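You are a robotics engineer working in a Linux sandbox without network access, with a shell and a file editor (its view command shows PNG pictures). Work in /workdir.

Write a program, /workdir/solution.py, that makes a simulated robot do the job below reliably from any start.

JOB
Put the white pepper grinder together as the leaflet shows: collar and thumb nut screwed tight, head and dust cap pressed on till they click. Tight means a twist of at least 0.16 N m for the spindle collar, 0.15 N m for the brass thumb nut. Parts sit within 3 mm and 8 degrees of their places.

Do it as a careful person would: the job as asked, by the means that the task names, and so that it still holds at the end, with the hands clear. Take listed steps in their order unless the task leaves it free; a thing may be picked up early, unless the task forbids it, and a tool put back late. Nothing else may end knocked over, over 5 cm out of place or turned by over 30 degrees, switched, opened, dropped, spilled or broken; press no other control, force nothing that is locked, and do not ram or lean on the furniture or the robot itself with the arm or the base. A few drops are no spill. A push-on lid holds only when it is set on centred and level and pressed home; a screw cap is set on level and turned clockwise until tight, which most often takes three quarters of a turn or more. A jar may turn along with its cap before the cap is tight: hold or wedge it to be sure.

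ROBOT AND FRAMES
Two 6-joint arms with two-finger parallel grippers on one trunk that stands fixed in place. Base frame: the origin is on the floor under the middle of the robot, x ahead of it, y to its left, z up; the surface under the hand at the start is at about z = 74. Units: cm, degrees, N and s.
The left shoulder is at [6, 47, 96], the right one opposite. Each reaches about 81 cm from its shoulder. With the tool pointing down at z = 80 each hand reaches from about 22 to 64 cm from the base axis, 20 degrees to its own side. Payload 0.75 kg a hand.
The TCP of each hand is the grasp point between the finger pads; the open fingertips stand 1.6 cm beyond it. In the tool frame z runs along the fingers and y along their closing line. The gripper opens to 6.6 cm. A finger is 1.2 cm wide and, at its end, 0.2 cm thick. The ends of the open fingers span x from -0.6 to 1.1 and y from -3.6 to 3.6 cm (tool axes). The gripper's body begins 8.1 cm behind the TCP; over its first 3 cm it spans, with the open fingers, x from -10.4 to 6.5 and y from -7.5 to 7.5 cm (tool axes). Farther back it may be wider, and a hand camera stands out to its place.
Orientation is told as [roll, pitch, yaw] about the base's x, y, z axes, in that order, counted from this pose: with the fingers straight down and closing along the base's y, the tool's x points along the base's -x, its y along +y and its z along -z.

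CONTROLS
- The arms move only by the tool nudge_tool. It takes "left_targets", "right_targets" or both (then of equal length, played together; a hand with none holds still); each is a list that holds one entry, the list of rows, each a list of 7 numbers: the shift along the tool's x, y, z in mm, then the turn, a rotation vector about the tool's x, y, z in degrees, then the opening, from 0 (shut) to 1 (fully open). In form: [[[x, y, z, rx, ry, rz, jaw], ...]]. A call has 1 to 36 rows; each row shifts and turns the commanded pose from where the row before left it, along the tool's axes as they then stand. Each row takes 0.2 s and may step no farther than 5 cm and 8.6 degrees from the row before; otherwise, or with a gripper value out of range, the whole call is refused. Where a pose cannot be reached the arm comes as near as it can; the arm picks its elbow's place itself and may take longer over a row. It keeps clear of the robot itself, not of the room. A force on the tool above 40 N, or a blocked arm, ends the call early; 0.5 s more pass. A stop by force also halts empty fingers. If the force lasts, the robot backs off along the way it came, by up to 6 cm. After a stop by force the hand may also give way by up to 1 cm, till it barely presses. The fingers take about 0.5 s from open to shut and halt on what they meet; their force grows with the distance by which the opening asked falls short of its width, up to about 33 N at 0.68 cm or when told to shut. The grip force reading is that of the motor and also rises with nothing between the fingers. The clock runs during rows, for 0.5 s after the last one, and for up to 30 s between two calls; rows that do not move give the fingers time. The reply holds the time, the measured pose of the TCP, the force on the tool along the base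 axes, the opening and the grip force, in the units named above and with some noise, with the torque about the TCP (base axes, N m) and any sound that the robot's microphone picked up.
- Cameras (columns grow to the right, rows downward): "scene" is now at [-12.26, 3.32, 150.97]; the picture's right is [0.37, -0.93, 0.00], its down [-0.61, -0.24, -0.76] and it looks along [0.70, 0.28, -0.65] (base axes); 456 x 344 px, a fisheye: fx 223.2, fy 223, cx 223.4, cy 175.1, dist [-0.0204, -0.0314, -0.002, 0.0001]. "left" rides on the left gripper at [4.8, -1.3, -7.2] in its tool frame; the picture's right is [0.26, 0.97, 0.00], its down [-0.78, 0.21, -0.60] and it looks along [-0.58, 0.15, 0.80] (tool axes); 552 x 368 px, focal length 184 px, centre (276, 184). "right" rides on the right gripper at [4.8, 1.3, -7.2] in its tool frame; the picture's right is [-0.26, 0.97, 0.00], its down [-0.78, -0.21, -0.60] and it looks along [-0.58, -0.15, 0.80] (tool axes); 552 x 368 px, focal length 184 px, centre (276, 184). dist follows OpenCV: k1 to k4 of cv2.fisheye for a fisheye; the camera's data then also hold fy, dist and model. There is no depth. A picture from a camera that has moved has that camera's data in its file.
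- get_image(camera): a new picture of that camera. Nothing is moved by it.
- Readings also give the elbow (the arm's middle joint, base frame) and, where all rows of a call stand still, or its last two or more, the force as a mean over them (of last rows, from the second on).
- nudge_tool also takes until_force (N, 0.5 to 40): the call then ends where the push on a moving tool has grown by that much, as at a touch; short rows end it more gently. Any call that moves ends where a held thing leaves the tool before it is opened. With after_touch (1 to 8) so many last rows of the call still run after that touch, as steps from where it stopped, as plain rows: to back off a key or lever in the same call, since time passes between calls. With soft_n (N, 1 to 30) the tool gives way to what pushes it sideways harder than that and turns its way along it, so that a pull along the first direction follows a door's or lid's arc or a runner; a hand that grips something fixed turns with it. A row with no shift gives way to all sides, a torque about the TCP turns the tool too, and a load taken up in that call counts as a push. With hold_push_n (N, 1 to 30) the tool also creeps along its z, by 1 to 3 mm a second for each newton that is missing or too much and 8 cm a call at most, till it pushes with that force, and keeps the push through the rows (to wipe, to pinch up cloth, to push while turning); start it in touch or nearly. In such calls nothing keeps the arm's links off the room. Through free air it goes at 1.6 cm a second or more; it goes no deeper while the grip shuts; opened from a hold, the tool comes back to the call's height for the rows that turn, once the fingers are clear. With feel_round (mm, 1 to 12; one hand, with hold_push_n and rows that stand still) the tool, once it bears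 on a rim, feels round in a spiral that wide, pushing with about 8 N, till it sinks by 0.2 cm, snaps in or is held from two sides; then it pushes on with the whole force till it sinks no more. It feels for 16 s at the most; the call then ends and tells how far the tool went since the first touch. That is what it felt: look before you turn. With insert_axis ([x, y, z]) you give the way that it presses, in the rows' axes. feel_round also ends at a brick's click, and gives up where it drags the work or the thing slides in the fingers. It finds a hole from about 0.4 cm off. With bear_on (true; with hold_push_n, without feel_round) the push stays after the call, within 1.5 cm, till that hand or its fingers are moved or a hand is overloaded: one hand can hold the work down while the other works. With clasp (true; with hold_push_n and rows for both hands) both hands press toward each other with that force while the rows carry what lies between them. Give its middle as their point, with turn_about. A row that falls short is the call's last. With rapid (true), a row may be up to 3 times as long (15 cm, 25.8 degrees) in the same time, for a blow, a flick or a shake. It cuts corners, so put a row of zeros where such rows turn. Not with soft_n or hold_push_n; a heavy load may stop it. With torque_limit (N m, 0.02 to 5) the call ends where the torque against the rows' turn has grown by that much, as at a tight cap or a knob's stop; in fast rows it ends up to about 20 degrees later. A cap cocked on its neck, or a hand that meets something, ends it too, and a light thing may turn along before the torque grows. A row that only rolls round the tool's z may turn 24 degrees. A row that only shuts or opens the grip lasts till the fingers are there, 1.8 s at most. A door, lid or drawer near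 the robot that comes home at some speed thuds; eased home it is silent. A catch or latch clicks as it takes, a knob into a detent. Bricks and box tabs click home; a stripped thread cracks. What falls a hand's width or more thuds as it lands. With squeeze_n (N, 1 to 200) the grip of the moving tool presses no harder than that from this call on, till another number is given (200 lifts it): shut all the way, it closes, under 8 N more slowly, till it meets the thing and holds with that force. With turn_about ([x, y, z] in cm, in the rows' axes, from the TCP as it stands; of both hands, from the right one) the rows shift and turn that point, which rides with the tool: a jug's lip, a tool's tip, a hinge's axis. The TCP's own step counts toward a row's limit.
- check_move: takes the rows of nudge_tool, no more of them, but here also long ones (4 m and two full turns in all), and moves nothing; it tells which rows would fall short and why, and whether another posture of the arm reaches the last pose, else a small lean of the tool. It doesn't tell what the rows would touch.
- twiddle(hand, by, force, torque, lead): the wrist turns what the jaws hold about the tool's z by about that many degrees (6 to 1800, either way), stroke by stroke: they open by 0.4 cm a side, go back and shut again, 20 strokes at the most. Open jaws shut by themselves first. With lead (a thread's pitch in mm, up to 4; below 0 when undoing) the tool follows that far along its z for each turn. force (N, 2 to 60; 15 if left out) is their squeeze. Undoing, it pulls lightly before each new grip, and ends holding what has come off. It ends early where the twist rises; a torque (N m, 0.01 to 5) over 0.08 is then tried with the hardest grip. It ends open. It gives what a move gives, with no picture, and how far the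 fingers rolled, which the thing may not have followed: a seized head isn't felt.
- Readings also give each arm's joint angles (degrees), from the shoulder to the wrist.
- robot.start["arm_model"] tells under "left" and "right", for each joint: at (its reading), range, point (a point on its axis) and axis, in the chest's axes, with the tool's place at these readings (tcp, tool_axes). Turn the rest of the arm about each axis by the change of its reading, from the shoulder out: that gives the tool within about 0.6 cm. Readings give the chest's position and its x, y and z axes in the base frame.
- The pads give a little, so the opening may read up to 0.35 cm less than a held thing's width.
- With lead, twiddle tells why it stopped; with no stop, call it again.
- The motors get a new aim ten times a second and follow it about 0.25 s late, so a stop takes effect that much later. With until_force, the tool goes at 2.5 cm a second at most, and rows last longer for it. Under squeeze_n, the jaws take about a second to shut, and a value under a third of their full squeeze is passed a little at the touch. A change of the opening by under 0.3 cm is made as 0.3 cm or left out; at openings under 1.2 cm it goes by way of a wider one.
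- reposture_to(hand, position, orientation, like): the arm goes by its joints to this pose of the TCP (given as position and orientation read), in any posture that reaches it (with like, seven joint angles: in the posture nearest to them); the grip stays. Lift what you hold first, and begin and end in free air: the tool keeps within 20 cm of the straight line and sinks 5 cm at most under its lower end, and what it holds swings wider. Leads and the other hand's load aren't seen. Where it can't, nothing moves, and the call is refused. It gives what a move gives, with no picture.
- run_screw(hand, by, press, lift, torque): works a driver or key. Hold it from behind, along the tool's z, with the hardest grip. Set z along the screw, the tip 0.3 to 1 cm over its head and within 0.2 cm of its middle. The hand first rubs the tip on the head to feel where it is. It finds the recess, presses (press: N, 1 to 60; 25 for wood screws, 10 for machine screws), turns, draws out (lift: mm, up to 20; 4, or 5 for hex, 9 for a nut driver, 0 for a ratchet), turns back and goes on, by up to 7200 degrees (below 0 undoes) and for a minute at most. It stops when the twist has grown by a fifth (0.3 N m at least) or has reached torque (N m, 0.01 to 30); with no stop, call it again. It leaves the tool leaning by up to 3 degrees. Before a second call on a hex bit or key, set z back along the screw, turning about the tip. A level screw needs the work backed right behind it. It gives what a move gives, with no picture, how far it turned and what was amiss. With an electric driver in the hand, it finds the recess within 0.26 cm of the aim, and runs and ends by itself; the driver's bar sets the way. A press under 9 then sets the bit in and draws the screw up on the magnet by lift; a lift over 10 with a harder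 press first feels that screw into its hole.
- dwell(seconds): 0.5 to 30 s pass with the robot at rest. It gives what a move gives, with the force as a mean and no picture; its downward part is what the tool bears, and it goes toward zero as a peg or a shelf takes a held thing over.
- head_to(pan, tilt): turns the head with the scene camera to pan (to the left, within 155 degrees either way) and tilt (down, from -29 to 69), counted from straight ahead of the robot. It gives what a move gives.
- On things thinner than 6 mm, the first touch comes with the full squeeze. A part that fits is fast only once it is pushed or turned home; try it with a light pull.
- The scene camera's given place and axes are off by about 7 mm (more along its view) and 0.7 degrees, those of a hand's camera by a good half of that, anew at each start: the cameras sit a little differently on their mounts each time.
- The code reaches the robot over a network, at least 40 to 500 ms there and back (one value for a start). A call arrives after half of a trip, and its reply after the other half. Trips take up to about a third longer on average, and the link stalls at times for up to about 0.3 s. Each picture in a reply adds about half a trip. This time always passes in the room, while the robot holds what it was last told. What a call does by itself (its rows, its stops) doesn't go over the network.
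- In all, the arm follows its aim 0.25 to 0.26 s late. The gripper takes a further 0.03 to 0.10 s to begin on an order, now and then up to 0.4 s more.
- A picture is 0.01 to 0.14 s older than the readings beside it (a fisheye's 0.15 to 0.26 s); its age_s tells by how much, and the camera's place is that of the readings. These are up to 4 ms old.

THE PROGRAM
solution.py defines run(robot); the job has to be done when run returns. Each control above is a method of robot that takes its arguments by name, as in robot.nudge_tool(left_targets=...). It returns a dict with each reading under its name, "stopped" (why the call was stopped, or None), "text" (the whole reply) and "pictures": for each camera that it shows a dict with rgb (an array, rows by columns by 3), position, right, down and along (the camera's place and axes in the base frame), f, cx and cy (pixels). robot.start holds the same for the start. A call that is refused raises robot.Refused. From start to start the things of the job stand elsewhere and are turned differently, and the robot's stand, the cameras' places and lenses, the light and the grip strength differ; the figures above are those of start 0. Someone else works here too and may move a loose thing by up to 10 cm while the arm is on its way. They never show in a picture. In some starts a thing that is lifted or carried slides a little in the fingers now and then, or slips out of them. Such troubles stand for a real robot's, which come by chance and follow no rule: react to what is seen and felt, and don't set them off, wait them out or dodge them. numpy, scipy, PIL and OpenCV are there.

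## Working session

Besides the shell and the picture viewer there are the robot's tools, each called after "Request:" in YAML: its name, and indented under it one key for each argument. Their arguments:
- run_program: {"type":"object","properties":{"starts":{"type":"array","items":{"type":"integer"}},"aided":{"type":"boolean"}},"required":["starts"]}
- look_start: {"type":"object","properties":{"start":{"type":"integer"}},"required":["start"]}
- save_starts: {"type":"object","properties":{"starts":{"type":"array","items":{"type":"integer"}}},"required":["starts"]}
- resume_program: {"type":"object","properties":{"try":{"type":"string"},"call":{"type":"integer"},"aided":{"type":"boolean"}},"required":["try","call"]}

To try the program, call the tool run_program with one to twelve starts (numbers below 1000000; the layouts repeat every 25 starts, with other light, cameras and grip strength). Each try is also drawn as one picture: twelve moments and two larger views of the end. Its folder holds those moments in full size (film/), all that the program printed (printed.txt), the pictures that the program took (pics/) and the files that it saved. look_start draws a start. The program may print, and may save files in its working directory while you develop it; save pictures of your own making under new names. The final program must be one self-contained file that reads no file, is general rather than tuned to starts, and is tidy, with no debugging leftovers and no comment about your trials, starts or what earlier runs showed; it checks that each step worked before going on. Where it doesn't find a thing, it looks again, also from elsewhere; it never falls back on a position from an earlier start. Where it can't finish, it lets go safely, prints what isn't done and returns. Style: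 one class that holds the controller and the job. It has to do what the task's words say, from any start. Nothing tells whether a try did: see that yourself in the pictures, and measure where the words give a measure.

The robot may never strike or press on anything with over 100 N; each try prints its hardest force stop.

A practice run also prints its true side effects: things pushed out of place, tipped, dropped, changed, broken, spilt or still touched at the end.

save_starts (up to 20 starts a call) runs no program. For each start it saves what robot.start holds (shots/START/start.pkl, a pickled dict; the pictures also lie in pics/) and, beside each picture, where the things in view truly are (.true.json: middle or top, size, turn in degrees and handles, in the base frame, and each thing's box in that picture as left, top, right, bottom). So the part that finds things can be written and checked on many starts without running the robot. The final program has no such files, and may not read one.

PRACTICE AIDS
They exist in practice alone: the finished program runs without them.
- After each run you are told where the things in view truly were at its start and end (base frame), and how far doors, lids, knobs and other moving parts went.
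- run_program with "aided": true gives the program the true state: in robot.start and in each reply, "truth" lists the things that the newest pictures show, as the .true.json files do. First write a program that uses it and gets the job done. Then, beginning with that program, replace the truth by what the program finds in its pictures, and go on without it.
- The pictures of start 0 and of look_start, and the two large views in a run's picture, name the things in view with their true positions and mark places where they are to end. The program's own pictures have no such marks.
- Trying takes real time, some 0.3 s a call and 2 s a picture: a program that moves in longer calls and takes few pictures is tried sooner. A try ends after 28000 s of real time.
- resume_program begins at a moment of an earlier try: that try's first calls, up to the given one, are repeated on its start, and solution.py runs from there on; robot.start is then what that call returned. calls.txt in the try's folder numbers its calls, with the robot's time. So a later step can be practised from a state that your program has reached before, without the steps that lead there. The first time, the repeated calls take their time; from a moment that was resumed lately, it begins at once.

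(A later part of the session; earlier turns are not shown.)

```bash
cd /workdir; cat dev/p2.py
```

```text
    # -------------------------------------------------------------- estimates

    def thing(self, name):
        """Frame of a part or of a tool, and its twists per term of the state."""
        if name in HANDS:
            tool, _, per_term = self.calibrated(name, self.joints[name])
            return tool, per_term
        if self.parent[name]:
            base, per_term = self.thing(self.parent[name])
        else:
            base, per_term = np.eye(4), np.zeros((6, len(self.state)))
        pose = base @ self.anchor[name] @ small_motion(self.state[self.slots[name]])
        per_term[:, self.slots[name]] = twists(pose)
        return pose, per_term

    def pose(self, name):
        return self.thing(name)[0]

    def root(self, name):
        """The part that a part is mounted on, or that part itself."""
        return self.root(self.parent[name]) if self.parent[name] in SHAPES else name

    def fallen(self, name):
        return self.pose(name)[2, 2] < 0.7

    def footing(self, name):
        """A part's frame, or a level frame under it if it is not upright."""
        pose = self.pose(name)
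        return frame([*waist(name, pose)[:2], lowest(name, pose)]) if self.fallen(name) else pose

    def known(self):
        return [name for name in self.parent if self.root(name) not in self.lost]

    def held(self, hand):
        return next((name for name in self.parent if self.parent[name] == hand), None)

    def camera(self, hand):
        tool, per_term = self.thing(hand)
        mount = self.lens[hand]
        lens = tool @ frame(mount[:3, 3]) @ small_motion(self.term(hand, "mount"))
        per_term[:, self.slots[hand, "mount"]] = twists(lens)
        return lens @ frame(axes=mount[:3, :3]), per_term

    def assume(self, name, pose, spread, parent=None):
        """Begins the estimate of a part anew, fixed to the world, a tool or another part."""
        self.anchor[name] = inverse(self.pose(parent)) @ pose if parent else pose
        self.parent[name] = parent
        self.lost.discard(name)
        slot = self.slots[name]
        self.state[slot], self.cov[slot], self.cov[:, slot] = 0, 0, 0
        self.cov[slot, slot] = np.diag(np.square(spread))

    def stand(self, name, spread=0.3):
        """Takes a part as standing on the table, near where it was thought to be."""
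        self.assume(name, frame([*self.pose(name)[:2, 3], TABLE]), [spread, spread, 0.02, 0.1, 0.1, 0])

    def loosen(self, name, spread):
        slot = self.slots[name]
        self.cov[slot, slot] += np.diag(np.square(spread))

    def age(self, hand):
        """Lets the local part of the calibration fade with the way that the arm has gone."""
        way = np.linalg.norm((self.joints[hand] - self.seen_at[hand]) * [1, 1, 0.7, 0.5, 0.5, 0.3])
        kept = np.exp(-way / 25)
        slot = self.slots[hand, "local"]
        self.state[slot] *= kept
        self.cov[slot] *= kept
        self.cov[:, slot] *= kept
        self.cov[slot, slot] += np.diag(np.square(CALIBRATION["local"])) * (1 - kept ** 2)
        self.seen_at[hand] = self.joints[hand]

    # ---------------------------------------------------------------- seeing

    def picture(self, hand):
        shot = self.robot.get_image(camera=hand)["pictures"][hand]
        axes = Rotation.from_matrix(np.transpose([shot["right"], shot["down"], shot["along"]])).as_matrix()
        read = frame(shot["position"] - self.camera_bias[hand], axes) @ inverse(self.lens[hand])
        self.joints[hand] = self.joints_for(hand, read, self.joints[hand])
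        for each in HANDS:
            self.age(each)
        view = {"hand": hand, "f": shot["f"], "centre": np.array([shot["cx"], shot["cy"]]) - 0.5,
                "rgb": np.asarray(shot["rgb"], np.float32), "blurred": {}}
        view["rgb"] = view["rgb"] * (128 / self.table_colour(view))
        soft = self.blurred(view, 0.8)
        yellow = (soft[..., :2].min(2) - soft[..., 2]) / (soft.max(2) + 15)
        view["corns"] = dict(view, rgb=500 * yellow.clip(0.03, 0.22)[..., None], blurred={})
        return view

    def table_colour(self, view):
        """Colour of the bare table in this camera, by which its pictures are balanced."""
        hand = view["hand"]
        camera = self.camera(hand)[0]
        points = np.mgrid[20:72:1.0, -45:45:1.0, TABLE:TABLE + 1].reshape(3, -1).T
        pixels, seen = project(view, carry(inverse(camera), points))
        seen[seen] = ~self.behind_fingers(points[seen], camera[:3, 3])
        if seen.sum() > 50:
            colours = sample(view["rgb"], pixels[seen])
            grey = (colours.min(1) > 0.66 * colours.max(1)) & (colours[:, 1] > 0.5 * np.percentile(colours[:, 1], 90))
            if grey.sum() > 300 or hand not in self.white:
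                self.white[hand] = np.median(colours[grey], axis=0)
        return self.white.get(hand, np.full(3, 128, np.float32))

    def blurred(self, view, sigma):
        sigma = round(sigma * 2.5) / 2.5
        if sigma not in view["blurred"]:
            view["blurred"][sigma] = cv2.GaussianBlur(view["rgb"], (0, 0), sigma).reshape(view["rgb"].shape)
        return view["blurred"][sigma]

    def behind_fingers(self, points, eye):
        hidden = np.zeros(len(points), bool)
        for hand in HANDS:
            to_tool = inverse(self.tool(hand))
            gap = np.array([0, self.reading[hand + "_grip_width"] / 2, 0])
            for mirror in ([1, 1, 1], [1, -1, 1]):
                near = self.finger[:, :3] @ (carry(to_tool, eye) * mirror - gap) + self.finger[:, 3]
                far = (carry(to_tool, points) * mirror - gap) @ self.finger[:, :3].T + self.finger[:, 3]
                crossing = near / (near - far + 1e-12)
                enter = np.where(far < near, crossing, 0).max(1).clip(0)
                leave = np.where(far > near, crossing, 1).min(1).clip(None, 1)
                hidden |= enter < leave
        return hidden

    def behind_part(self, name, pose, points, eye, or_before=False):
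        """Which points a part at this pose hides from the eye."""
        points, eye = carry(inverse(pose), points), carry(inverse(pose), eye)
        radius, height = np.max(SHAPES[name]["outline"], axis=0)
        reach, rays = np.hypot(radius, height / 2), unit(eye - points)
        along = (([0, 0, height / 2] - points) * rays).sum(1)
        steps = along[:, None] + np.arange(-reach, reach, 0.06)
        trace = points[:, None] + rays[:, None] * steps[..., None]
        cells = np.stack([np.hypot(trace[..., 0], trace[..., 1]), trace[..., 2] + 0.5], -1) * 50
        solid = cv2.remap(self.solid[name], cells.astype(np.float32), None, cv2.INTER_NEAREST)
        return ((solid > 0) & ((steps > 0.04) | or_before)).any(1)

    def visible(self, view, name, pose, points, outline_only=False):
        """Which points of a part, given in its own frame, the camera can see."""
        camera = self.camera(view["hand"])[0]
        points = carry(pose, points)
        seen = project(view, carry(inverse(camera), points))[1]
        seen &= ~self.behind_fingers(points, camera[:3, 3])
        for other in {name, *self.known()}:
            if seen.any():
                place = pose if other == name else self.pose(other)
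                seen[seen] = ~self.behind_part(other, place, points[seen], camera[:3, 3], outline_only and other == name)
        return seen

    def edges(self, view, name, pose):
        """Points and tangents of a part's visible edges, in its own frame."""
        shape = SHAPES[name]
        outline = np.array(shape["outline"], float)
        eye = carry(inverse(pose), self.camera(view["hand"])[0][:3, 3])
        per_cm = view["f"] / np.linalg.norm(eye) / 3
        points, tangents = [], []
        for radius, height in outline[shape["rings"]]:
            points.append(circle(radius, height, int(np.clip(2 * np.pi * radius * per_cm, 12, 64))))
            tangents.append(unit(np.cross([0, 0, 1], points[-1])))
        for corner in shape["sides"]:
            (radius, height), (widening, rise) = outline[corner], outline[corner + 1] - outline[corner]
            cosine = (radius + widening / rise * (eye[2] - height)) / np.hypot(*eye[:2])
            if abs(cosine) < 0.95:
                count = int(np.clip(rise * per_cm * np.hypot(*eye[:2]) / np.linalg.norm(eye), 2, 14))
                for angle in np.arctan2(eye[1], eye[0]) + np.arccos(cosine) * np.array([-1, 1]):
                    outward = np.array([np.cos(angle), np.sin(angle), 0])
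                    side = outward * widening + [0, 0, rise]
                    points.append(outward * radius + [0, 0, height] + np.outer((np.arange(count) + 0.5) / count, side))
                    tangents.append(np.tile(unit(side), (count, 1)))
        points, tangents = np.vstack(points), np.vstack(tangents)
        seen = self.visible(view, name, pose, points, outline_only=name == "jar")
        return points[seen], tangents[seen]

    def edge_geometry(self, view, relative, points, tangents):
        """Pixels and normals of edge points, and their shift per small motion of the thing."""
        local = carry(relative, points)
        pixels = project(view, local)[0]
        along = unit(project(view, local + 0.01 * tangents @ relative[:3, :3].T)[0] - pixels)
        normals = np.c_[-along[:, 1], along[:, 0]]
        slope = np.c_[normals, -(normals * local[:, :2]).sum(1) / local[:, 2]] * view["f"] / local[:, 2:]
        slope = slope @ relative[:3, :3]
        return pixels, normals, np.c_[slope, np.cross(points, slope) * RAD]

    def edge_offsets(self, view, pixels, normals, window, sigma):
        """Distance along each normal to the likeliest edge in the picture, and its weight."""
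        steps = np.arange(-window - 1, window + 1.01, 0.5)
        lines = pixels[:, None] + normals[:, None] * steps[:, None]
        beside = 2 * sigma * np.c_[normals[:, 1], -normals[:, 0]][:, None]
        profile = sum(sample(self.blurred(view, sigma), lines + k * beside) for k in (-1, 0, 1)) / 3
        contrast = np.linalg.norm(profile[:, 2:] - profile[:, :-2], axis=2) * sigma / 0.8
        before, here, after, steps = contrast[:, :-2], contrast[:, 1:-1], contrast[:, 2:], steps[2:-2]
        merit = ((here >= after) & (here > before)) * np.minimum(here, 25) * np.exp(-(steps / window) ** 2)
        best = np.arange(len(pixels)), merit.argmax(1)
        refine = (before - after)[best] / ((before - 2 * here + after)[best] - 1e-9)
        offsets = steps[best[1]] + 0.25 * refine.clip(-1, 1)
        weights = (merit[best] > 2) * np.minimum(here[best] / 12, 1) / (1 + (4 * offsets / window) ** 2)
        return offsets, weights

    def best_match(self, view, relative, points, tangents, cov, sigma):
        """Searches the poses that the covariance allows for the one whose edges show best."""
        image = self.blurred(view, max(sigma, 1.2))
        normals = self.edge_geometry(view, relative, points, tangents)[1]
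        values, vectors = np.linalg.eigh(cov)
        root = vectors * np.sqrt(values.clip(0))
        random = np.random.default_rng(0)
        draws = np.vstack([np.zeros(6), 1.4 * random.standard_normal((1500, 6))])
        for scatter in (0.45, 0.25, 0.12, 0):
            motions = draws @ root.T
            moved = points + motions[:, None, :3] + np.cross(motions[:, None, 3:] * RAD, points)
            pixels = project(view, carry(relative, moved))[0]
            contrast = np.linalg.norm(sample(image, pixels + normals) - sample(image, pixels - normals), axis=2)
            merit = (contrast / (contrast + 14)).mean(1) - 0.004 * (draws ** 2).sum(1)
            elite = draws[np.argsort(-merit)[:12]]
            draws = np.vstack([elite, np.repeat(elite, 30, 0) + scatter * random.standard_normal((360, 6))])
        return root @ elite[0]

    def refine(self, view, relative, edges_at, motion, cov, sigma):
        """Fits a thing's small motion to the edges; gives it, its information and the fit's quality."""
        for window in (4, 3, 3, 2, 2):
            if window != 3:
                points, tangents = edges_at(motion)
            if len(points) < 10:
                return motion, np.zeros((6, 6)), np.zeros(6), 0
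            pixels, normals, slope = self.edge_geometry(view, relative @ small_motion(motion), points, tangents)
            offsets, weights = self.edge_offsets(view, pixels, normals, window * max(1, sigma / 1.4), sigma)
            information = slope.T @ (slope * weights[:, None]) / sigma ** 2
            pull = slope.T @ (offsets * weights) / sigma ** 2 + information @ motion
            motion = cov @ np.linalg.solve(np.eye(6) + information @ cov, pull)
        return motion, information, pull, weights.mean()

    def relation(self, hand, name):
        """A thing's frame in a camera's, and its small motion per term of the state."""
        (pose, thing_terms), (camera, camera_terms) = self.thing(name), self.camera(hand)
        return inverse(camera) @ pose, np.linalg.solve(twists(pose), thing_terms - camera_terms)

    def absorb(self, per_term, information, pull, floor):
        """Kalman update by a measured small motion, known no better than the floor allows."""
        spread = per_term @ self.cov @ per_term.T + np.diag(np.square(floor))
        gain = self.cov @ per_term.T @ np.linalg.inv(np.eye(6) + information @ spread)
        self.state += gain @ pull
        self.cov -= gain @ information @ per_term @ self.cov
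        self.cov = (self.cov + self.cov.T) / 2

    def calibrate_mount(self, view):
        """Finds the camera's place on the hand from the outline of the open fingers."""
        hand, points, tangents, inside = view["hand"], [], [], []
        gap = np.array([0, self.reading[hand + "_grip_width"] / 2, 0])
        for mirror in ([1, 1, 1], [1, -1, 1]):
            for first, last, count in FINGER_EDGES:
                side = np.subtract(last, first)
                points.append((first + gap + np.outer((np.arange(count) + 0.7) / (count + 0.4), side)) * mirror)
                tangents.append(np.tile(unit(side) * mirror, (count, 1)))
                inside.append(np.tile((gap + [0, 0.3, 0]) * mirror, (count, 1)))
        points, tangents, inside = np.vstack(points), np.vstack(tangents), np.vstack(inside)
        relative = self.relation(hand, hand)[0]
        pixels, normals, _ = self.edge_geometry(view, relative, points, tangents)
        normals *= np.sign(((pixels - project(view, carry(relative, inside))[0]) * normals).sum(1))[:, None]
        brightness, shift = np.log(self.blurred(view, 0.8).mean(2) + 10), np.zeros(3)
        for step, count, width in ((0.12, 13, 2.5), (0.04, 4, 1.5)):
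            shifts = shift + step * np.mgrid[(slice(-count, count + 1),) * 3].reshape(3, -1).T
            pixels = project(view, carry(relative, points + shifts[:, None]))[0]
            contrast = sample(brightness, pixels + width * normals) - sample(brightness, pixels - width * normals)
            shift = shifts[contrast.clip(-0.2, 0.5).mean(1).argmax()]
        self.term(hand, "mount")[:3] -= shift
        relative, per_term = self.relation(hand, hand)
        _, information, pull, quality = self.refine(view, relative, lambda motion: (points, tangents), np.zeros(6),
                                                    per_term @ self.cov @ per_term.T, 0.8)
        self.absorb(per_term, information, pull, [0.01, 0.01, 0.02, 0.2, 0.2, 0.2])
        return quality

    def measure(self, view, name, pose=None, spread=None):
        """Fits a part's edges near its estimate, or near a given pose; None if too little of it can show."""
        view = view["corns"] if name == "jar" else view
        if pose is None:
            pose, (relative, per_term) = self.pose(name), self.relation(view["hand"], name)
        else:
            relative, per_term = inverse(self.camera(view["hand"])[0]) @ pose, None
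        cov = per_term @ self.cov @ per_term.T if spread is None else np.diag(np.square(spread))
        points, tangents = self.edges(view, name, pose)
        if len(points) < (30 if self.parent.get(name) == OTHER[view["hand"]] else 14):
            return None
        distance = np.linalg.norm(relative[:3, 3])
        sigma = max(0.8, SHAPES[name].get("grain", 0) * view["f"] / distance)
        floor = np.array([0.002 * distance] * 3 + [0.7, 0.7, 0]) * sigma / 0.8
        cov = cov + np.diag(floor ** 2)
        motion = self.best_match(view, relative, points, tangents, cov, sigma)
        motion, information, pull, quality = self.refine(
            view, relative, lambda motion: self.edges(view, name, pose @ small_motion(motion)), motion, cov, sigma)
        return {"quality": quality, "surprise": motion @ np.linalg.solve(cov + 1e-9 * np.eye(6), motion),
                "pose": pose @ small_motion(motion), "update": (per_term, information, pull, floor)}

    # -------------------------------------------------------------- searching

    def trays(self, view):
        """Mask of the teal and the purple tray, with all that stands on them."""
        if "trays" not in view:
            soft = self.blurred(view, 1.2)
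            red, green, blue = np.moveaxis(soft / (soft.max(2, keepdims=True) + 25), 2, 0)
            view["trays"] = np.zeros(red.shape, np.uint8)
            for coloured in (np.minimum(green, blue) - red > 0.17, (blue - green > 0.15) & (red - green > 0.04)):
                coloured = cv2.morphologyEx(np.uint8(coloured), cv2.MORPH_OPEN, np.ones((3, 3)))
                patches = cv2.findContours(coloured, cv2.RETR_EXTERNAL, cv2.CHAIN_APPROX_SIMPLE)[0]
                patches = [patch for patch in patches if cv2.contourArea(patch) > 250]
                if patches:
                    cv2.fillConvexPoly(view["trays"], cv2.convexHull(np.vstack(patches)), 1)
        return view["trays"]

    def plan_view(self, view, image, height):
        """A level grid over the table, an image's values on it, and where the camera sees it."""
        camera = self.camera(view["hand"])[0]
        grid = np.dstack([PLAN, np.full(PLAN.shape[:2], height)])
        pixels, seen = project(view, carry(inverse(camera), grid))
        seen &= np.linalg.norm(grid - camera[:3, 3], axis=2) < 42
        seen[seen] = ~self.behind_fingers(grid[seen], camera[:3, 3])
        return grid, sample(image, pixels) * seen, seen

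    def map_rims(self, view):
        """Notes where the trays' rims run, as far as the picture shows it."""
        _, low, seen_low = self.plan_view(view, self.trays(view), TABLE + 0.5)
        _, high, seen_high = self.plan_view(view, self.trays(view), TRAY_RIM)
        seen = cv2.erode(np.uint8(seen_low & seen_high), np.ones((9, 9))) > 0
        inside = low & high
        self.rims[seen] = (inside > cv2.erode(inside, np.ones((5, 5))))[seen]

    def likeness(self, view, name):
        """How much each pixel has the colour of a part."""
        soft = self.blurred(view, 0.8)
        bright = soft.max(2) + 15
        if name == "head":
            return ramp((soft[..., 0] - soft[..., 1:].max(2)) / bright, 0.15, 0.35)
        if name in ("nut", "jar"):
            yellow = (soft[..., :2].min(2) - soft[..., 2]) / bright
            return ramp(yellow, 0.15, 0.35) if name == "nut" else ramp(yellow, 0.06, 0.15)
        grey = 1 - ramp(np.ptp(soft, axis=2) / bright, 0.15, 0.3)
        if name == "collar":
            return grey * (1 - ramp(bright, 60, 85))
        trays = self.trays(view)
        table = grey * (1 - trays) * (abs(bright - 143) < 50)
        ground = (cv2.blur(bright * table, (61, 61)) + 1.43) / (cv2.blur(table, (61, 61)) + 0.01)
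        unlike = ramp(abs(bright / ground - 1), 0.07, 0.18) * (1 - cv2.dilate(trays, np.ones((5, 5))) * (bright < ground) * 0.7)
        return np.float32(grey * np.maximum(unlike, cv2.erode(trays, np.ones((5, 5)))))

    def blobs(self, view, name, likeness):
        """Places on the table where the picture has a patch of a part's colour and size."""
        radius, middle = SHAPES[name]["patch"]
        camera = self.camera(view["hand"])[0]
        grid, plan, seen = self.plan_view(view, likeness, TRAY_FLOOR + middle)
        plan = cv2.GaussianBlur(plan, (0, 0), radius / 0.45) - cv2.GaussianBlur(plan, (0, 0), radius / 0.2)
        peaks = (plan == cv2.dilate(plan, np.ones((7, 7)))) & (plan > 0.1) & seen
        places = grid[peaks][np.argsort(-plan[peaks])]
        for other in self.known():
            if other != name and len(places):
                pose = self.pose(other)
                apart = np.linalg.norm(places[:, :2] - pose[:2, 3], axis=1) > SHAPES[other]["patch"][0] + radius / 2
                places = places[(apart | (pose[2, 3] > 79)) & ~self.behind_part(other, pose, places, camera[:3, 3])]
        return places[:5]

    def colour_match(self, view, name, pose, likeness):
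        """By how much a part's surface has more of its colour than the ground around it, if both show."""
        camera = self.camera(view["hand"])[0]
        outline = np.array(SHAPES[name]["outline"], float)
        shares = np.array([[0.25], [0.75]])
        faces = np.vstack([a + shares * (b - a) for a, b in zip(outline, np.roll(outline, -1, 0)) if a[0] + b[0] > 0.6])
        inside = np.vstack([circle(radius, height, int(6 + 6 * radius)) for radius, height in faces])
        middle = carry(pose, [0, 0, outline[:, 1].max() / 2])
        around = middle * [1, 1, 0] + circle(SHAPES[name]["patch"][0] + 0.9, TRAY_FLOOR, 24)
        everything = np.vstack([carry(pose, inside)[::4], around])
        free = project(view, carry(inverse(camera), everything))[1] & ~self.behind_fingers(everything, camera[:3, 3])
        values = []
        for points in (inside, carry(inverse(pose), around)):
            points = carry(pose, points[self.visible(view, name, pose, points)])
            if len(points) < 6:
                return 0
            values.append(sample(likeness, project(view, carry(inverse(camera), points))[0]))
        return (values[0].mean() - np.sqrt(np.mean(values[1] ** 2))) * ramp(free.mean(), 0.6, 0.95)

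    def support(self, view, place):
        """Height of the ground under a place."""
        pixels = project(view, carry(inverse(self.camera(view["hand"])[0]), [[*place[:2], TRAY_RIM - 0.5]]))[0]
        return TRAY_FLOOR if sample(self.trays(view), pixels).all() else TABLE

    def spot(self, view, name):
        """The best pose for a part anywhere in a picture, and its score."""
        likeness = self.likeness(view, name)
        best = 0, None
        for place in self.blobs(view, name, likeness):
            ground = TABLE if name == "jar" else self.support(view, place)
            slack = 0.2 + 0.2 * SHAPES[name]["patch"][0]
            fit = self.measure(view, name, frame([*place[:2], ground]), [slack, slack, 0.05, 0.5, 0.5, 0])
            if fit:
                score = fit["quality"] * self.colour_match(view, name, fit["pose"], likeness)
                if score > best[0]:
                    best = score, frame([*fit["pose"][:2, 3], ground])
        return best
```

```bash
cd /workdir; cat dev/p3.py
```

```text
    def look(self, hand, seek=()):
        """Takes a picture and updates the parts in it; tells for each that should show whether it did.

        The parts to seek are searched for all over the picture if they are not at their places.
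        """
        view = self.picture(hand)
        eye = self.camera(hand)[0][:3, 3]
        distance = {name: np.linalg.norm(self.pose(name)[:3, 3] - eye) for name in self.known()}
        found = {}
        for name in sorted(distance, key=lambda name: (name in ("jar", "spring"), distance[name])):
            fit = distance[name] < 36 and self.measure(view, name)
            if fit:
                found[name] = self.accept(name, fit)
        if seek:
            self.map_rims(view)
        for name in seek:
            if not found.get(name):
                found[name] = self.discover(view, name)
        return found

    def accept(self, name, fit):
        """Takes a fit in, unless it is poor, far from the estimate, or has a part sunk into the stack."""
        if fit["quality"] - 0.008 * fit["surprise"] < LEAST_QUALITY.get(name, 0.33) or fit["surprise"] > 25:
            return False
        before = self.state.copy(), self.cov.copy()
        self.absorb(*fit["update"])
        if self.parent[name] == "jar" and self.in_stack(name)[2] < HEIGHTS[name][1] - 0.45:
            self.state, self.cov = before
            return False
        return True

    def discover(self, view, name):
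        score, pose = self.spot(view, name)
        if score < LEAST_SCORE.get(name, 0.27):
            return False
        self.assume(name, pose, [0.15, 0.15, 0.02, 0.1, 0.1, 0])
        fit = self.measure(view, name, spread=[0.15, 0.15, 0.02, 0.1, 0.1, 0])
        self.loosen(name, [3, 3, 0, 0, 0, 0])
        if fit:
            self.absorb(*fit["update"])
        return True

    def overview(self, hand, place):
        """Brings a hand's camera over a place on the table."""
        yaw = self.heading(hand, place)
        self.opening[hand] = FULL_OPENING
        for back in (7, 11, 16, 22):
            tool = leaning(np.r_[place[:2], 93] - back * turn([0, 0, yaw])[:, 0], yaw, 18)
            if self.posture(hand, tool) is not None:
                return self.swing(hand, tool)

    def search(self, *names):
        """Looks for parts from one place after another, first where they were last."""
        places = [self.pose(name)[:2, 3] for name in names if name in self.parent]
        places += [np.array([x, y * side], float) for x, y in SEARCH_PLACES for side in (1, -1)]
        for place in places:
            missing = [name for name in SEARCH_ORDER if name not in self.known() and name not in self.done[1:]]
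            if not set(names) & set(missing):
                return
            hand = "left" if place[1] > 0 else "right"
            hand = OTHER[hand] if self.held(hand) else hand
            self.park(OTHER[hand])
            self.rise(hand)
            self.overview(hand, place)
            self.look(hand, seek=missing)

    def find(self, name):
        self.search(name)
        if name not in self.known():
            raise Trouble(f"the {name} is nowhere to be seen")

    # --------------------------------------------------------------- handling

    def grip_frame(self, name, yaw, lean, pose=None):
        """Tool frame that holds a part, where it is or at a given pose."""
        _, tips, behind, _ = GRIPS[name]
        pose = self.pose(name) if pose is None else pose
        point = waist(name, pose)
        point[2] = max(point[2], lowest(name, pose) + tips + behind * np.cos(lean * RAD) + 0.5 * abs(np.sin(lean * RAD)))
        return leaning(point, yaw, lean) @ frame([-PAD_MIDDLE, 0, behind - FINGERTIP])

    def surface(self, names):
        """Points on the surfaces of parts."""
        return np.vstack([np.zeros((0, 3))] + [carry(self.pose(name), circle(radius, height, 12))
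                                               for name in names for radius, height in SHAPES[name]["outline"]])

    def obstacles(self, name):
        """Points on everything that stands about, apart from a part and what it bears."""
        others = [other for other in self.known()
                  if name not in (other, self.root(other)) and self.parent[self.root(other)] is None]
        rims = PLAN[self.rims][::2]
        return np.vstack([self.surface(others), np.c_[rims, np.full(len(rims), TRAY_RIM)], ROBOT_FRONT])

    def clearance(self, tool, opening, points, ground=TRAY_RIM, fingers=True):
        """Least distance from the hand to the points, and from its body to the level of the ground."""
        boxes = np.array(BODY_BOXES, float)
        bottom = tool[2, 3] + np.minimum(boxes[:, 0] * tool[2, :3], boxes[:, 1] * tool[2, :3]).sum(1).min()
        if fingers:
            finger = np.array(FINGER_BOXES) + [0, opening / 2, 0]
            boxes = np.vstack([boxes, finger, finger * [1, -1, 1]])
        outside = np.abs(carry(inverse(tool), points)[:, None] - boxes.mean(1)) - np.abs(boxes[:, 1] - boxes[:, 0]) / 2
        distance = np.linalg.norm(outside.clip(0), axis=2) + outside.max(2).clip(None, 0)
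        return min(distance.min(), bottom - ground)

    def posture(self, hand, tool):
        """Joint angles for a tool frame with the forearm unrolled, if the arm need not stretch out for it."""
        heading = self.heading(hand, tool[:3, 3])
        radial = leaning(tool[:3, 3], heading, np.arccos(np.clip(-tool[2, 2], -1, 1)) / RAD)
        joints = np.array([-heading * SIDE[hand], 25, 85, 0, 45, 0])
        for pose in (radial, tool):
            solved = self.solve(hand, pose, joints)
            joints = joints if solved is None else solved
        return solved if solved is not None and solved[2] > 36 and abs(solved[3]) < 100 else None

    def swing(self, hand, tool):
        """Moves by the joints to a tool frame, so that the wrist may pass its straight position."""
        goal = self.posture(hand, tool)
        if goal is None:
            raise Trouble(f"the {hand} hand cannot reach {np.round(tool[:3, 3])}")
        pitches = self.joints[hand][4], goal[4]
        if min(pitches) < 10 and max(pitches) > -10:
            self.reposture(hand, self.chain(hand, goal - self.play[hand][0])[0], goal)
        for step in (3.0, 1.5, 1.0):
            way = np.abs((goal - self.joints[hand]) * [1.3, 1.3, 1, 0.5, 0.5, 0.5]).max()
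            if not self.follow(hand, np.linspace(self.joints[hand], goal, int(way / step) + 2)[1:]):
                return
        raise Trouble(f"the {hand} arm is blocked")

    def rise(self, hand):
        """Draws a hand up out of whatever stands on the table."""
        tool = self.tool(hand)
        if tool[2, 3] < 85:
            self.move(hand, shifted(tool, [0, 0, 86 - tool[2, 3]]), step=1.2)

    def is_at(self, hand, tool):
        miss = inverse(self.tool(hand)) @ tool
        return np.linalg.norm(miss[:3, 3]) < 2 and np.linalg.norm(turn_vector(miss[:3, :3])) < 8

    def park(self, hand):
        tool = leaning([40, 19 * SIDE[hand], 93], -30 * SIDE[hand], 15)
        if not self.is_at(hand, tool):
            self.rise(hand)
            self.swing(hand, tool)

    def tumble(self, name, yaw, lean):
        """The lean that brings a part, gripped like this, nearest to upright, and the tilt that it then settles at."""
        ahead, _, up = turn([0, 0, -yaw]) @ self.pose(name)[:3, 2]
        for goal in (0, *TILTS[name]):
            for side in (1, -1):
                exact = lean + (np.arctan2(ahead, up) / RAD - side * goal + 180) % 360 - 180
                possible = np.clip(exact, min(TUMBLE_LEANS), max(TUMBLE_LEANS))
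                if abs(possible - exact) < (14 if goal else 34):
                    return possible, goal
        return lean, 180

    def grip_options(self, hand, name):
        """Headings and leans from which a part can be gripped, each with its cost."""
        pose = self.pose(name)
        heading = self.heading(hand, pose[:3, 3])
        yaws = heading + np.arange(-90, 91, 15)
        if abs(pose[2, 2]) < 0.7:
            yaws = np.arctan2(pose[1, 2], pose[0, 2]) / RAD + np.array([0, 180])
        leans = TUMBLE_LEANS if self.fallen(name) else JAR_LEANS if name == "jar" else LEANS
        for yaw in yaws:
            swing = abs((yaw - heading + 180) % 360 - 180)
            for rank, lean in enumerate(leans):
                left = self.tumble(name, yaw, lean)[1] if self.fallen(name) else 0
                yield swing / 60 + 0.2 * rank + left / 45, swing, yaw, lean

    def choose_grip(self, hand, name):
        """Heading and lean at which the open hand reaches a part with most room."""
        obstacles = self.obstacles(name)
        own = self.surface([part for part in self.known() if name in (part, self.root(part))])
        ground = TRAY_RIM if lowest(name, self.pose(name)) > TABLE + 0.2 else TABLE
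        options = []
        for cost, swing, yaw, lean in self.grip_options(hand, name):
            tool = self.grip_frame(name, yaw, lean)
            way = [self.before_grip(name, tool, distance) for distance in (0, 2, 4, 7, 10)]
            room = min(self.clearance(pose, self.opening[hand], obstacles, ground) for pose in way)
            room = min(room, self.clearance(tool, self.opening[hand], own, ground, fingers=False) + 0.5)
            options.append((cost - 2 * min(room, 1.2) - 6 * min(room, 0.3), room, swing, yaw, lean, way))
        for _, room, swing, yaw, lean, way in sorted(options, key=lambda option: option[0]):
            postures = [self.posture(hand, pose) if room > -0.35 else None for pose in (way[0], way[-1])]
            if all(joints is not None and (swing < 5 or abs(joints[4]) > 24) for joints in postures):
                return yaw, lean
        raise Trouble(f"the {hand} hand has no way to take the {name}")

    def before_grip(self, name, tool, distance):
        """The jar is approached along the fingers and from above, all else from straight above."""
        return shifted(tool, distance * (unit([0, 0, 0.3] - tool[:3, 2]) if name == "jar" else np.array([0, 0, 1])))

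    def hold(self, hand, name):
        """Ties a part that has just been gripped to the tool, centred between the fingers."""
        tool, part = self.tool(hand), self.pose(name)
        axis = unit(part[:3, 2] - tool[:3, 1] * (part[:3, 2] @ tool[:3, 1]))
        height = (tool[:3, 3] - part[:3, 3]) @ part[:3, 2]
        gripped = carry(part, [0, 0, height])
        gripped -= tool[:3, 1] * ((gripped - tool[:3, 3]) @ tool[:3, 1])
        axes = np.c_[np.cross(tool[:3, 1], axis), tool[:3, 1], axis]
        self.assume(name, frame(gripped - height * axis, axes), [0.15, 0.05, 0.15, 1.0, 3.0, 0], hand)

    def grips(self, hand, name):
        return abs(self.reading[hand + "_grip_width"] - GRIPS[name][0] + 0.2) < 0.45

    def lose(self, name, place):
        self.assume(name, frame([*place[:2], TABLE]), [3, 3, 0, 0, 0, 0])
        self.lost.add(name)

    def check_grip(self, hand):
        name = self.held(hand)
        if name and self.reading[hand + "_grip_width"] < GRIPS[name][0] - 0.75:
            if name != "jar" and np.hypot(*self.in_stack(name)[:2]) < 2:
                self.rest_on_stack(name)
            else:
                self.lose(name, self.pose(name)[:3, 3])
            raise Trouble(f"the {name} has slipped out of the hand")

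    def open_for(self, name):
        return min(FULL_OPENING, GRIPS[name][0] + 1.6)

    def take(self, hand, name):
        """Closes in on a part, seeing on the way that it is still there, and grips it."""
        self.opening[hand] = self.open_for(name)
        for _ in range(3):
            yaw, lean = self.choose_grip(hand, name)
            above = self.before_grip(name, self.grip_frame(name, yaw, lean), 10)
            if self.is_at(hand, above):
                break
            self.swing(hand, above)
            if not self.look(hand, seek=[] if self.parent[name] else [name]).get(name):
                return False
        else:
            return False
        for distance, step, within in ((6, 1.5, None), (2.8, 1.0, 0.4), (0, 0.4, 0.15)):
            self.move(hand, self.before_grip(name, self.grip_frame(name, yaw, lean), distance), step, within)
            if not self.look(hand).get(name, True) and distance:
                return False
        self.set_opening(hand, 0)
        if not self.grips(hand, name):
            self.set_opening(hand, self.open_for(name))
            return False
        self.hold(hand, name)
        return True

    def hand_for(self, name):
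        """The hand that holds a part, else the nearer one that is free."""
        if self.parent[name] in HANDS:
            return self.parent[name]
        hand = "left" if self.pose(name)[1, 3] > 0 else "right"
        return OTHER[hand] if self.held(hand) else hand

    def fetch(self, name):
        """Gets a part into a hand, upright, looking for it anew whenever it is not where it was."""
        for _ in range(6):
            self.find(name)
            hand = self.hand_for(name)
            if self.held(hand) != name:
                apart = {each: np.linalg.norm((self.pose(name) - self.tool(each))[:2, 3]) for each in HANDS}
                if name == "jar" or self.fallen(name) or apart[OTHER[hand]] < 24:
                    self.park(OTHER[hand])
                if apart[hand] > 20 or self.tool(hand)[2, 2] > -0.6:
                    self.park(hand)
                if not self.take(hand, name):
                    self.lose(name, self.pose(name)[:3, 3])
                    self.move(hand, self.before_grip(name, self.tool(hand), 5), step=1.0)
                    continue
            if not self.fallen(name):
                return hand
            self.put_down(hand, name, self.free_spot(hand, name))
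        raise Trouble(f"the {name} cannot be picked up")

    def upright(self, hand, name, foot, yaw=None):
        """Pose and offset with which move() sets the footing of a held part level at this point."""
        offset = inverse(self.tool(hand)) @ self.footing(name)
        across = offset[:3, :3].T @ [0, 1, 0]
        offset = offset @ frame(axes=turn([0, 0, np.arctan2(-across[0], across[1]) / RAD]))
        return frame(foot, turn([0, 0, yaw_and_lean(self.tool(hand))[0] if yaw is None else yaw])), offset

    def bring(self, hand, name, foot, yaw=None, step=1.5, within=None):
        pose, offset = self.upright(hand, name, foot, yaw)
        self.move(hand, pose, step, within, offset)

    def transport(self, hand, name, goal):
        """Carries a part to over a place, as low as the things on the way allow."""
        start, yaw = self.footing(name)[:3, 3], self.heading(hand, goal)
        offset, first = self.upright(hand, name, start)[1], yaw_and_lean(self.tool(hand))[0]
        first = yaw + (first - yaw + 180) % 360 - 180
        if name == "jar":
            yaw += first - self.heading(hand, start)
        obstacles = self.obstacles(name)
        for height in np.arange(TABLE + 1.6 if name == "jar" else TRAY_RIM + 1.3, 93, 1.0):
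            feet = np.linspace([*start[:2], height], [*goal[:2], height], 12)
            room = min(self.clearance(frame(foot, turn([0, 0, angle])) @ inverse(offset), GRIPS[name][0], obstacles)
                       for foot, angle in zip(feet[1:], np.linspace(first, yaw, 12)[1:]))
            tall = obstacles[obstacles[:, 2] > height - 1.1]
            near = np.linalg.norm(tall[:, None, :2] - feet[1:, :2], axis=2) < SHAPES[name]["patch"][0] + 1.5
            if room > 1 and not near.any():
                break
        self.bring(hand, name, feet[0], step=0.6, within=0.4)
        self.bring(hand, name, feet[-1], yaw, step=1.0)

    def lower(self, hand, name, foot):
        pose, offset = self.upright(hand, name, foot)
        return self.follow(hand, self.path(hand, pose, 0.25, offset), learn=False)

    def free_spot(self, hand, name):
        """A place on the bare table with room for the hand at all leans."""
        def room(place):
            tools = [leaning(place + [0, 0, 2.5], self.heading(hand, place), lean) for lean in TUMBLE_LEANS]
            return min(self.clearance(tool, FULL_OPENING, obstacles, TABLE) for tool in tools)

        obstacles = self.obstacles(name)
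        places = [np.array([x, y * SIDE[hand], TABLE]) for x, y in FREE_SPOTS]
        return max(places, key=lambda place: min(room(place), 1))

    def touch_down(self, hand, name):
        """Lowers a held part until the table bears it, also if it has slid in the fingers."""
        start, way = self.tool(hand), lowest(name, self.pose(name)) - TABLE + 0.4
        for depth in np.linspace(max(way - 2.6, 0), way, int(min(way, 2.6) / 0.5) + 2)[1:]:
            path = self.path(hand, shifted(start, [0, 0, -depth]), 0.3, np.eye(4))
            if self.follow(hand, path, learn=False) or self.tool(hand)[2, 3] > start[2, 3] - depth + 0.7:
                break
        self.press(hand, 0)

    def put_down(self, hand, name, place):
        """Sets a held part on the bare table, as near to upright as the wrist can turn it, and draws back."""
        self.transport(hand, name, place)
        if self.fallen(name):
            self.turn_over(hand, name, place)
        else:
            self.loosen(name, SLIDE)
            self.look(hand)
            self.bring(hand, name, [*place[:2], min(self.pose(name)[2, 3], TABLE + 2.4)], step=0.6)
        self.touch_down(hand, name)
        if name == "jar":
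            self.stand(name)
        else:
            self.lose(name, waist(name, self.pose(name)))
        self.set_opening(hand, self.open_for(name))
        self.look(hand)
        self.move(hand, self.before_grip(name, self.tool(hand), 9), step=0.8)

    def turn_over(self, hand, name, place):
        """Tumbles a held part toward upright, a little above a place."""
        tool = self.tool(hand)
        yaw, lean = yaw_and_lean(tool)
        offset = frame(carry(inverse(tool), waist(name, self.pose(name))))
        goal = leaning(place + [0, 0, SHAPES[name]["patch"][0] + 2.4], yaw, self.tumble(name, yaw, lean)[0])
        self.move(hand, goal, offset=offset)

    def press(self, hand, force, joints=None):
        """Aims the joints so that the hand stays at these angles, or where it is, and presses straight down."""
        joints = self.joints[hand] if joints is None else joints
        tool, per_joint, _ = self.calibrated(hand, joints)
        levers = -(per_joint[2] + np.cross(per_joint[3:].T, tool[:3, 3])[:, 2]) / RAD / 100
        middle, half = self.play[hand]
        aimed = joints - middle + force * levers / STIFFNESS
        aimed[1] += half[1] * np.sign(force)
        path = np.linspace(self.joints_for(hand, self.aim[hand], joints), aimed, 3)[1:]
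        return self.send(hand, [self.chain(hand, joints)[0] for joints in path])

    def roll(self, hand, angle, step=7.5, **options):
        """Rolls the wrist, clockwise from above for a positive angle."""
        count = int(np.ceil(abs(angle) / step))
        start = self.aim[hand]
        return self.send(hand, [start @ frame(axes=turn([0, 0, angle * (i + 1) / count])) for i in range(count)], **options)
```

```bash
cd /workdir; cat dev/p4.py dev/tail.py; cat dev/build.py
```

```text
    # -------------------------------------------------------------- the stack

    def on_axis(self, height):
        return carry(self.pose("jar"), [0, 0, height])

    def in_stack(self, name):
        """Where a part's foot is in the jar's frame."""
        return carry(inverse(self.pose("jar")), self.pose(name)[:3, 3])

    def rest_on_stack(self, name):
        self.assume(name, self.pose("jar") @ frame([0, 0, HEIGHTS[name][0]]), [0.08, 0.08, 0.2, 2.5, 2.5, 0], "jar")

    def sees_stack(self, hand):
        return any(seen for name, seen in self.look(hand).items() if self.root(name) == "jar")

    def side_frame(self, hand, height, lean, back):
        """Tool frame that points at the jar's axis from the side."""
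        yaw = -75 * SIDE[hand]
        return leaning(self.on_axis(height) - back * turn([0, 0, yaw])[:, 0], yaw, lean)

    def watch(self, hand):
        """Stations a hand so that its camera sees the stack from the side."""
        tool = self.side_frame(hand, 12.5, 60, 10)
        if not self.is_at(hand, tool):
            self.opening[hand] = FULL_OPENING
            self.park(hand)
            self.swing(hand, tool)
        for spread in (0.4, 1.0):
            if self.sees_stack(hand):
                return
            self.stand("jar", spread)
        if not self.sees_stack(hand):
            self.lost.add("jar")
            raise Trouble("the jar is not where it was")

    def place_jar(self):
        """Has the jar stand where both hands can work on it."""
        if "jar" in self.known() and not self.parent["jar"] and np.linalg.norm(self.on_axis(0) - WORK_SPOT) < 2.2:
            return
        hand = self.fetch("jar")
        self.put_down(hand, "jar", WORK_SPOT)
        standing = self.sees_stack(hand)
        self.park(hand)
        if not standing:
            self.lost.add("jar")
            raise Trouble("the jar is not seen standing")

    def see_held(self, hand, name):
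        """Looks at a held part from both sides, allowing for more and more of a slide in the fingers."""
        for slide in (0.15, 1, 2.5):
            self.loosen(name, slide * SLIDE)
            if any([self.look(each).get(name) for each in (hand, OTHER[hand])]):
                return

    def align(self, hand, name, height):
        """Holds a part on the stack's axis at a height."""
        for _ in range(4):
            self.bring(hand, name, self.on_axis(height), step=0.5, within=0.08)
            self.see_held(hand, name)
            if np.hypot(*self.in_stack(name)[:2]) < 0.09:
                return

    def sink(self, hand, name, height):
        """Lowers a part along the stack's axis; tells whether it got to the height."""
        self.lower(hand, name, self.on_axis(height - 0.15))
        if self.in_stack(name)[2] > height + 0.35:
            self.lower(hand, name, self.on_axis(height - 0.35))
            self.see_held(hand, name)
        return self.in_stack(name)[2] < height + 0.4

    def slide_on(self, hand, name):
        """Leads a part past the edges of the stack to where it rests; tells whether it got there."""
        rest = HEIGHTS[name][0]
        for entry in ENTRIES[name]:
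            self.align(hand, name, entry + 0.45)
            if entry - rest > 1.5 and not self.sink(hand, name, entry - 0.7):
                return False
        return self.sink(hand, name, rest)

    def set_on(self, hand, name):
        """Carries a held part over the stack, sets it on and lets go."""
        above = ENTRIES[name][0] + 1.8
        if np.hypot(*self.in_stack(name)[:2]) > 3:
            beside = self.on_axis(above) + [8, 11 * SIDE[hand], 0]
            self.transport(hand, name, beside)
            self.watch(OTHER[hand])
            self.bring(hand, name, beside)
            self.loosen(name, SLIDE)
            self.look(hand)
        for _ in range(3):
            self.bring(hand, name, self.on_axis(above), self.heading(hand, self.on_axis(0)), step=1.0)
            self.watch(OTHER[hand])
            self.loosen(name, SLIDE)
            self.see_held(hand, name)
            if self.slide_on(hand, name):
                break
            self.bring(hand, name, self.on_axis(above - 1.2), step=0.4)
            self.stand("jar")
        else:
            raise Trouble(f"the {name} does not go on")
        self.press(hand, 0)
        self.rest_on_stack(name)
        self.set_opening(hand, self.open_for(name))
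        self.stand("jar")
        self.draw_up(hand)

    def take_off(self, hand, name):
        """Lifts a part that sits badly off the stack, while the other hand holds the jar down."""
        self.hold_jar(OTHER[hand])
        if not self.take(hand, name):
            raise Trouble(f"the {name} cannot be taken off again")
        self.bring(hand, name, self.on_axis(ENTRIES[name][0] + 1.8), step=0.4)
        self.free_jar(OTHER[hand])

    def draw_up(self, hand):
        """Lifts the open fingers straight up, clear of the stack."""
        tool = self.tool(hand)
        self.move(hand, shifted(tool, [0, 0, max(0, self.on_axis(SPINDLE_TOP + 4.2)[2] - tool[2, 3])]), step=0.7)

    def sits(self, hand, name, low, high):
        """Looks whether a part on the stack stands straight, with its foot between these heights."""
        slack, tilt = SLACK.get(name, (0.3, 5))
        for spread in ([0, 0, 0.1, 0, 0, 0], [0, 0, 0.4, 0, 0, 0], [0.1, 0.1, 0.8, 3, 3, 0], [0.3, 0.3, 1.5, 8, 8, 0]):
            self.loosen(name, spread)
            if any([self.look(each).get(name) for each in (hand, OTHER[hand])]):
                straight = self.pose(name)[2, 2] > np.cos(tilt * RAD)
                return straight and low - slack < self.in_stack(name)[2] < high + slack
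        self.lose(name, self.on_axis(0) + [5, 5 * SIDE[hand], 0])
        raise Trouble(f"the {name} is not on the grinder")

    def clicked(self):
        return any("snap" in sound or "click" in sound for sound in self.sounds)

    def push_home(self, hand, name):
        """Presses on a part's top with the fingertips, harder and harder, until it clicks."""
        def fingertips(gap):
            height = self.in_stack(name)[2] + np.max(SHAPES[name]["outline"], axis=0)[1] + gap
            tcp = self.on_axis(height + FINGERTIP)
            return leaning(tcp, self.heading(hand, tcp), 0) @ frame([-PAD_MIDDLE, 0, 0])

        self.opening[hand] = SNAP_FITS[name]
        self.move(hand, fingertips(1.3), step=1.0)
        self.look(hand)
        self.move(hand, fingertips(0.35), step=0.3, within=0.12)
        joints = self.path(hand, fingertips(0), 1, np.eye(4))[-1]
        for force in range(4, 30, 3):
            if self.press(hand, force, joints) or self.clicked():
                break
        self.press(hand, 0)
        self.stand("jar")
        self.draw_up(hand)
        self.loosen(name, [0.05, 0.05, 0.4, 2, 2, 0])

    # --------------------------------------------------------------- screwing

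    def hold_jar(self, hand):
        self.watch(hand)
        for back, rise, step in ((8, 2, 1.5), (4.4, 0.8, 0.7)):
            self.move(hand, self.side_frame(hand, 6.3 + rise, 85, back), step)
            self.look(hand)
        self.move(hand, self.side_frame(hand, 6.4, 85, 0.9), step=0.4, within=0.2)
        self.set_opening(hand, 0)
        if not self.grips(hand, "jar"):
            raise Trouble("the jar cannot be held")
        self.press(hand, 4)

    def free_jar(self, hand):
        self.press(hand, 0)
        self.set_opening(hand, FULL_OPENING)
        self.stand("jar")
        self.move(hand, shifted(self.tool(hand) @ frame([0, 0, -7]), [0, 0, 1.5]), step=0.7)
        self.move(hand, self.side_frame(hand, 12.5, 60, 10), step=1.5)

    def screwing_frame(self, hand, name, rise, offset):
        """Upright tool frame round a part, at the heading that the hand has."""
        tcp = self.pose(name)[:3, 3] + [0, 0, GRIPS[name][1] + FINGERTIP + rise]
        return leaning(tcp, yaw_and_lean(self.tool(hand))[0], 0) @ frame([-offset, 0, 0])

    def twist(self, hand):
        return self.reading[hand + "_torque"][2]

    def tighten(self, hand, name, idle, room):
        """Turns on in small steps till the twist is firm; gives the highest twist that two steps in a row had."""
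        twists, peak = [0], 0
        for count in range(min(16, int(room / 3))):
            self.roll(hand, 3)
            if not self.grips(hand, name):
                break
            twists.append(self.twist(hand) - idle)
            peak = max(peak, min(twists[-2:]))
            if peak > FIRM_TWIST or (count > 4 and max(twists[-4:]) < 0.06):
                break
        return peak

    def screw(self, hand, name):
        """Screws a part down stroke by stroke while the other hand holds the jar."""
        stroke, most = THREADS[name]
        first = 160 if hand == "left" else 160 - stroke
        self.hold_jar(OTHER[hand])
        self.opening[hand] = self.open_for(name)
        self.move(hand, self.screwing_frame(hand, name, 1.6, 0.1), step=1.0)
        turned, idle, peaks = 0, [0.05], []
        while not peaks or (peaks[-1] < FIRM_TWIST and sum(peak > LEAST_TWIST for peak in peaks) < 3):
            if turned > most or len(peaks) > 12:
                raise Trouble(f"the {name} does not get tight")
            self.roll(hand, SIDE[hand] * (self.joints[hand][5] - first))
            self.loosen("jar", [0.1, 0.1, 0.02, 0.1, 0.1, 0])
            self.loosen(name, [0, 0, 0.1, 0, 0, 0])
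            self.look(hand)
            seating = bool(peaks) and peaks[-1] > 0.08
            self.move(hand, self.screwing_frame(hand, name, 0, PAD_MIDDLE if seating else 0.15), step=0.4, within=0.12)
            self.press(hand, 0)
            self.set_opening(hand, 0)
            if self.grips(hand, name):
                self.press(hand, 3)
                if seating or self.roll(hand, stroke, step=6, torque_limit=0.12) or self.twist(hand) > np.median(idle) + 0.1:
                    room = stroke + 12 - abs(self.joints[hand][5] - first)
                    peaks.append(self.tighten(hand, name, np.median(idle), room))
                else:
                    idle.append(self.twist(hand))
            turned += max(30, abs(self.joints[hand][5] - first))
            self.press(hand, 0)
            self.set_opening(hand, self.open_for(name))
        self.loosen(name, [0, 0, 0.15, 0, 0, 0])
        self.draw_up(hand)
        self.free_jar(OTHER[hand])

    # ---------------------------------------------------------------- the job

    def survey(self):
        """Calibrates both hand cameras and looks for all parts."""
        for hand in HANDS:
            self.sync(hand)
        for hand in HANDS:
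            self.overview(hand, np.array([55, 24 * SIDE[hand]]))
            self.calibrate_mount(self.picture(hand))
        self.search(*SHAPES)

    def mount(self, name):
        """Gets a part to rest on the stack, and a hand to stand over it; gives that hand."""
        self.find(name)
        hand = self.hand_for(name)
        if self.parent[name] == "jar":
            self.watch(OTHER[hand])
            self.swing(hand, self.grip_frame(name, self.heading(hand, self.on_axis(0)), 20, frame(self.on_axis(SPINDLE_TOP + 3))))
        else:
            self.watch(OTHER[hand])
            hand = self.fetch(name)
            self.sounds.clear()
            self.set_on(hand, name)
        rest, home = HEIGHTS[name]
        if not self.sits(hand, name, home, rest):
            self.take_off(hand, name)
            self.set_on(hand, name)
            if not self.sits(hand, name, home, rest):
                raise Trouble(f"the {name} does not sit straight")
        return hand

    def fit(self, name):
        """One step of the leaflet."""
        self.place_jar()
        if name == "jar":
            return
        hand, home = self.mount(name), HEIGHTS[name][1]
        if name in THREADS:
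            self.screw(hand, name)
        elif name in SNAP_FITS and not self.clicked():
            self.push_home(hand, name)
            if not self.clicked():
                self.take_off(hand, name)
                raise Trouble(f"the {name} has not clicked")
        if (name in THREADS or name in SNAP_FITS) and not self.sits(hand, name, home, home):
            raise Trouble(f"the {name} is not home")
        self.park(hand)

    def clear_hand(self, hand):
        """Draws a hand back from the stack and lets go of it; a part that is being carried is kept."""
        tool = self.tool(hand)
        near = "jar" in self.parent and np.linalg.norm((tool[:3, 3] - self.on_axis(0))[:2]) < 7
        self.sync(hand)
        if not self.held(hand):
            self.set_opening(hand, FULL_OPENING)
        if near and not self.held(hand) and tool[2, 2] > -0.4:
            self.free_jar(hand)
        elif near and self.held(hand) != "jar":
            self.draw_up(hand)
        if not self.held(hand):
            self.park(hand)

    def let_go(self, hand):
        """Stands whatever a hand still holds on the table, and parks the hand."""
        name = self.held(hand)
        if name:
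            self.put_down(hand, name, WORK_SPOT if name == "jar" else self.free_spot(hand, name))
        self.park(hand)

    def attempt(self, step, *arguments):
        """Runs a step; tells whether it worked."""
        try:
            step(*arguments)
        except (Trouble, self.robot.Refused) as trouble:
            print(trouble)
            return False
        return True

    def persist(self, step, *arguments):
        """Tries a step several times, with the hands cleared in between; tells whether it worked."""
        for _ in range(5):
            if self.attempt(step, *arguments):
                return True
            for hand in sorted(HANDS, key=lambda hand: self.tool(hand)[2, 2]):
                self.attempt(self.clear_hand, hand)
        return False

    def assemble(self):
        if self.persist(self.survey):
            for name in SHAPES:
                if not self.persist(self.fit, name):
                    break
                self.done.append(name)
        for hand in HANDS:
            self.persist(self.let_go, hand)
        missing = [name for name in SHAPES if name not in self.done]
        print("Not done: " + ", ".join(missing) if missing else "The grinder is assembled.")


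def run(robot):
    GrinderAssembly(robot).assemble()
import sys,os
D='/workdir/dev/'
rd=lambda n: open(D+n+'.py').read()
core=rd('p1').replace('#@SHAPES\n',rd('p0')+'\n')+''.join(rd(p) for p in ('p2','p3','p4') if os.path.exists(D+p+'.py'))
open(D+'core.py','w').write(core)
if len(sys.argv)>1:
    open('/workdir/solution.py','w').write(core+(rd('tail') if sys.argv[1]=='final' else rd('hook')+''.join(rd(a) for a in sys.argv[1:])))
```

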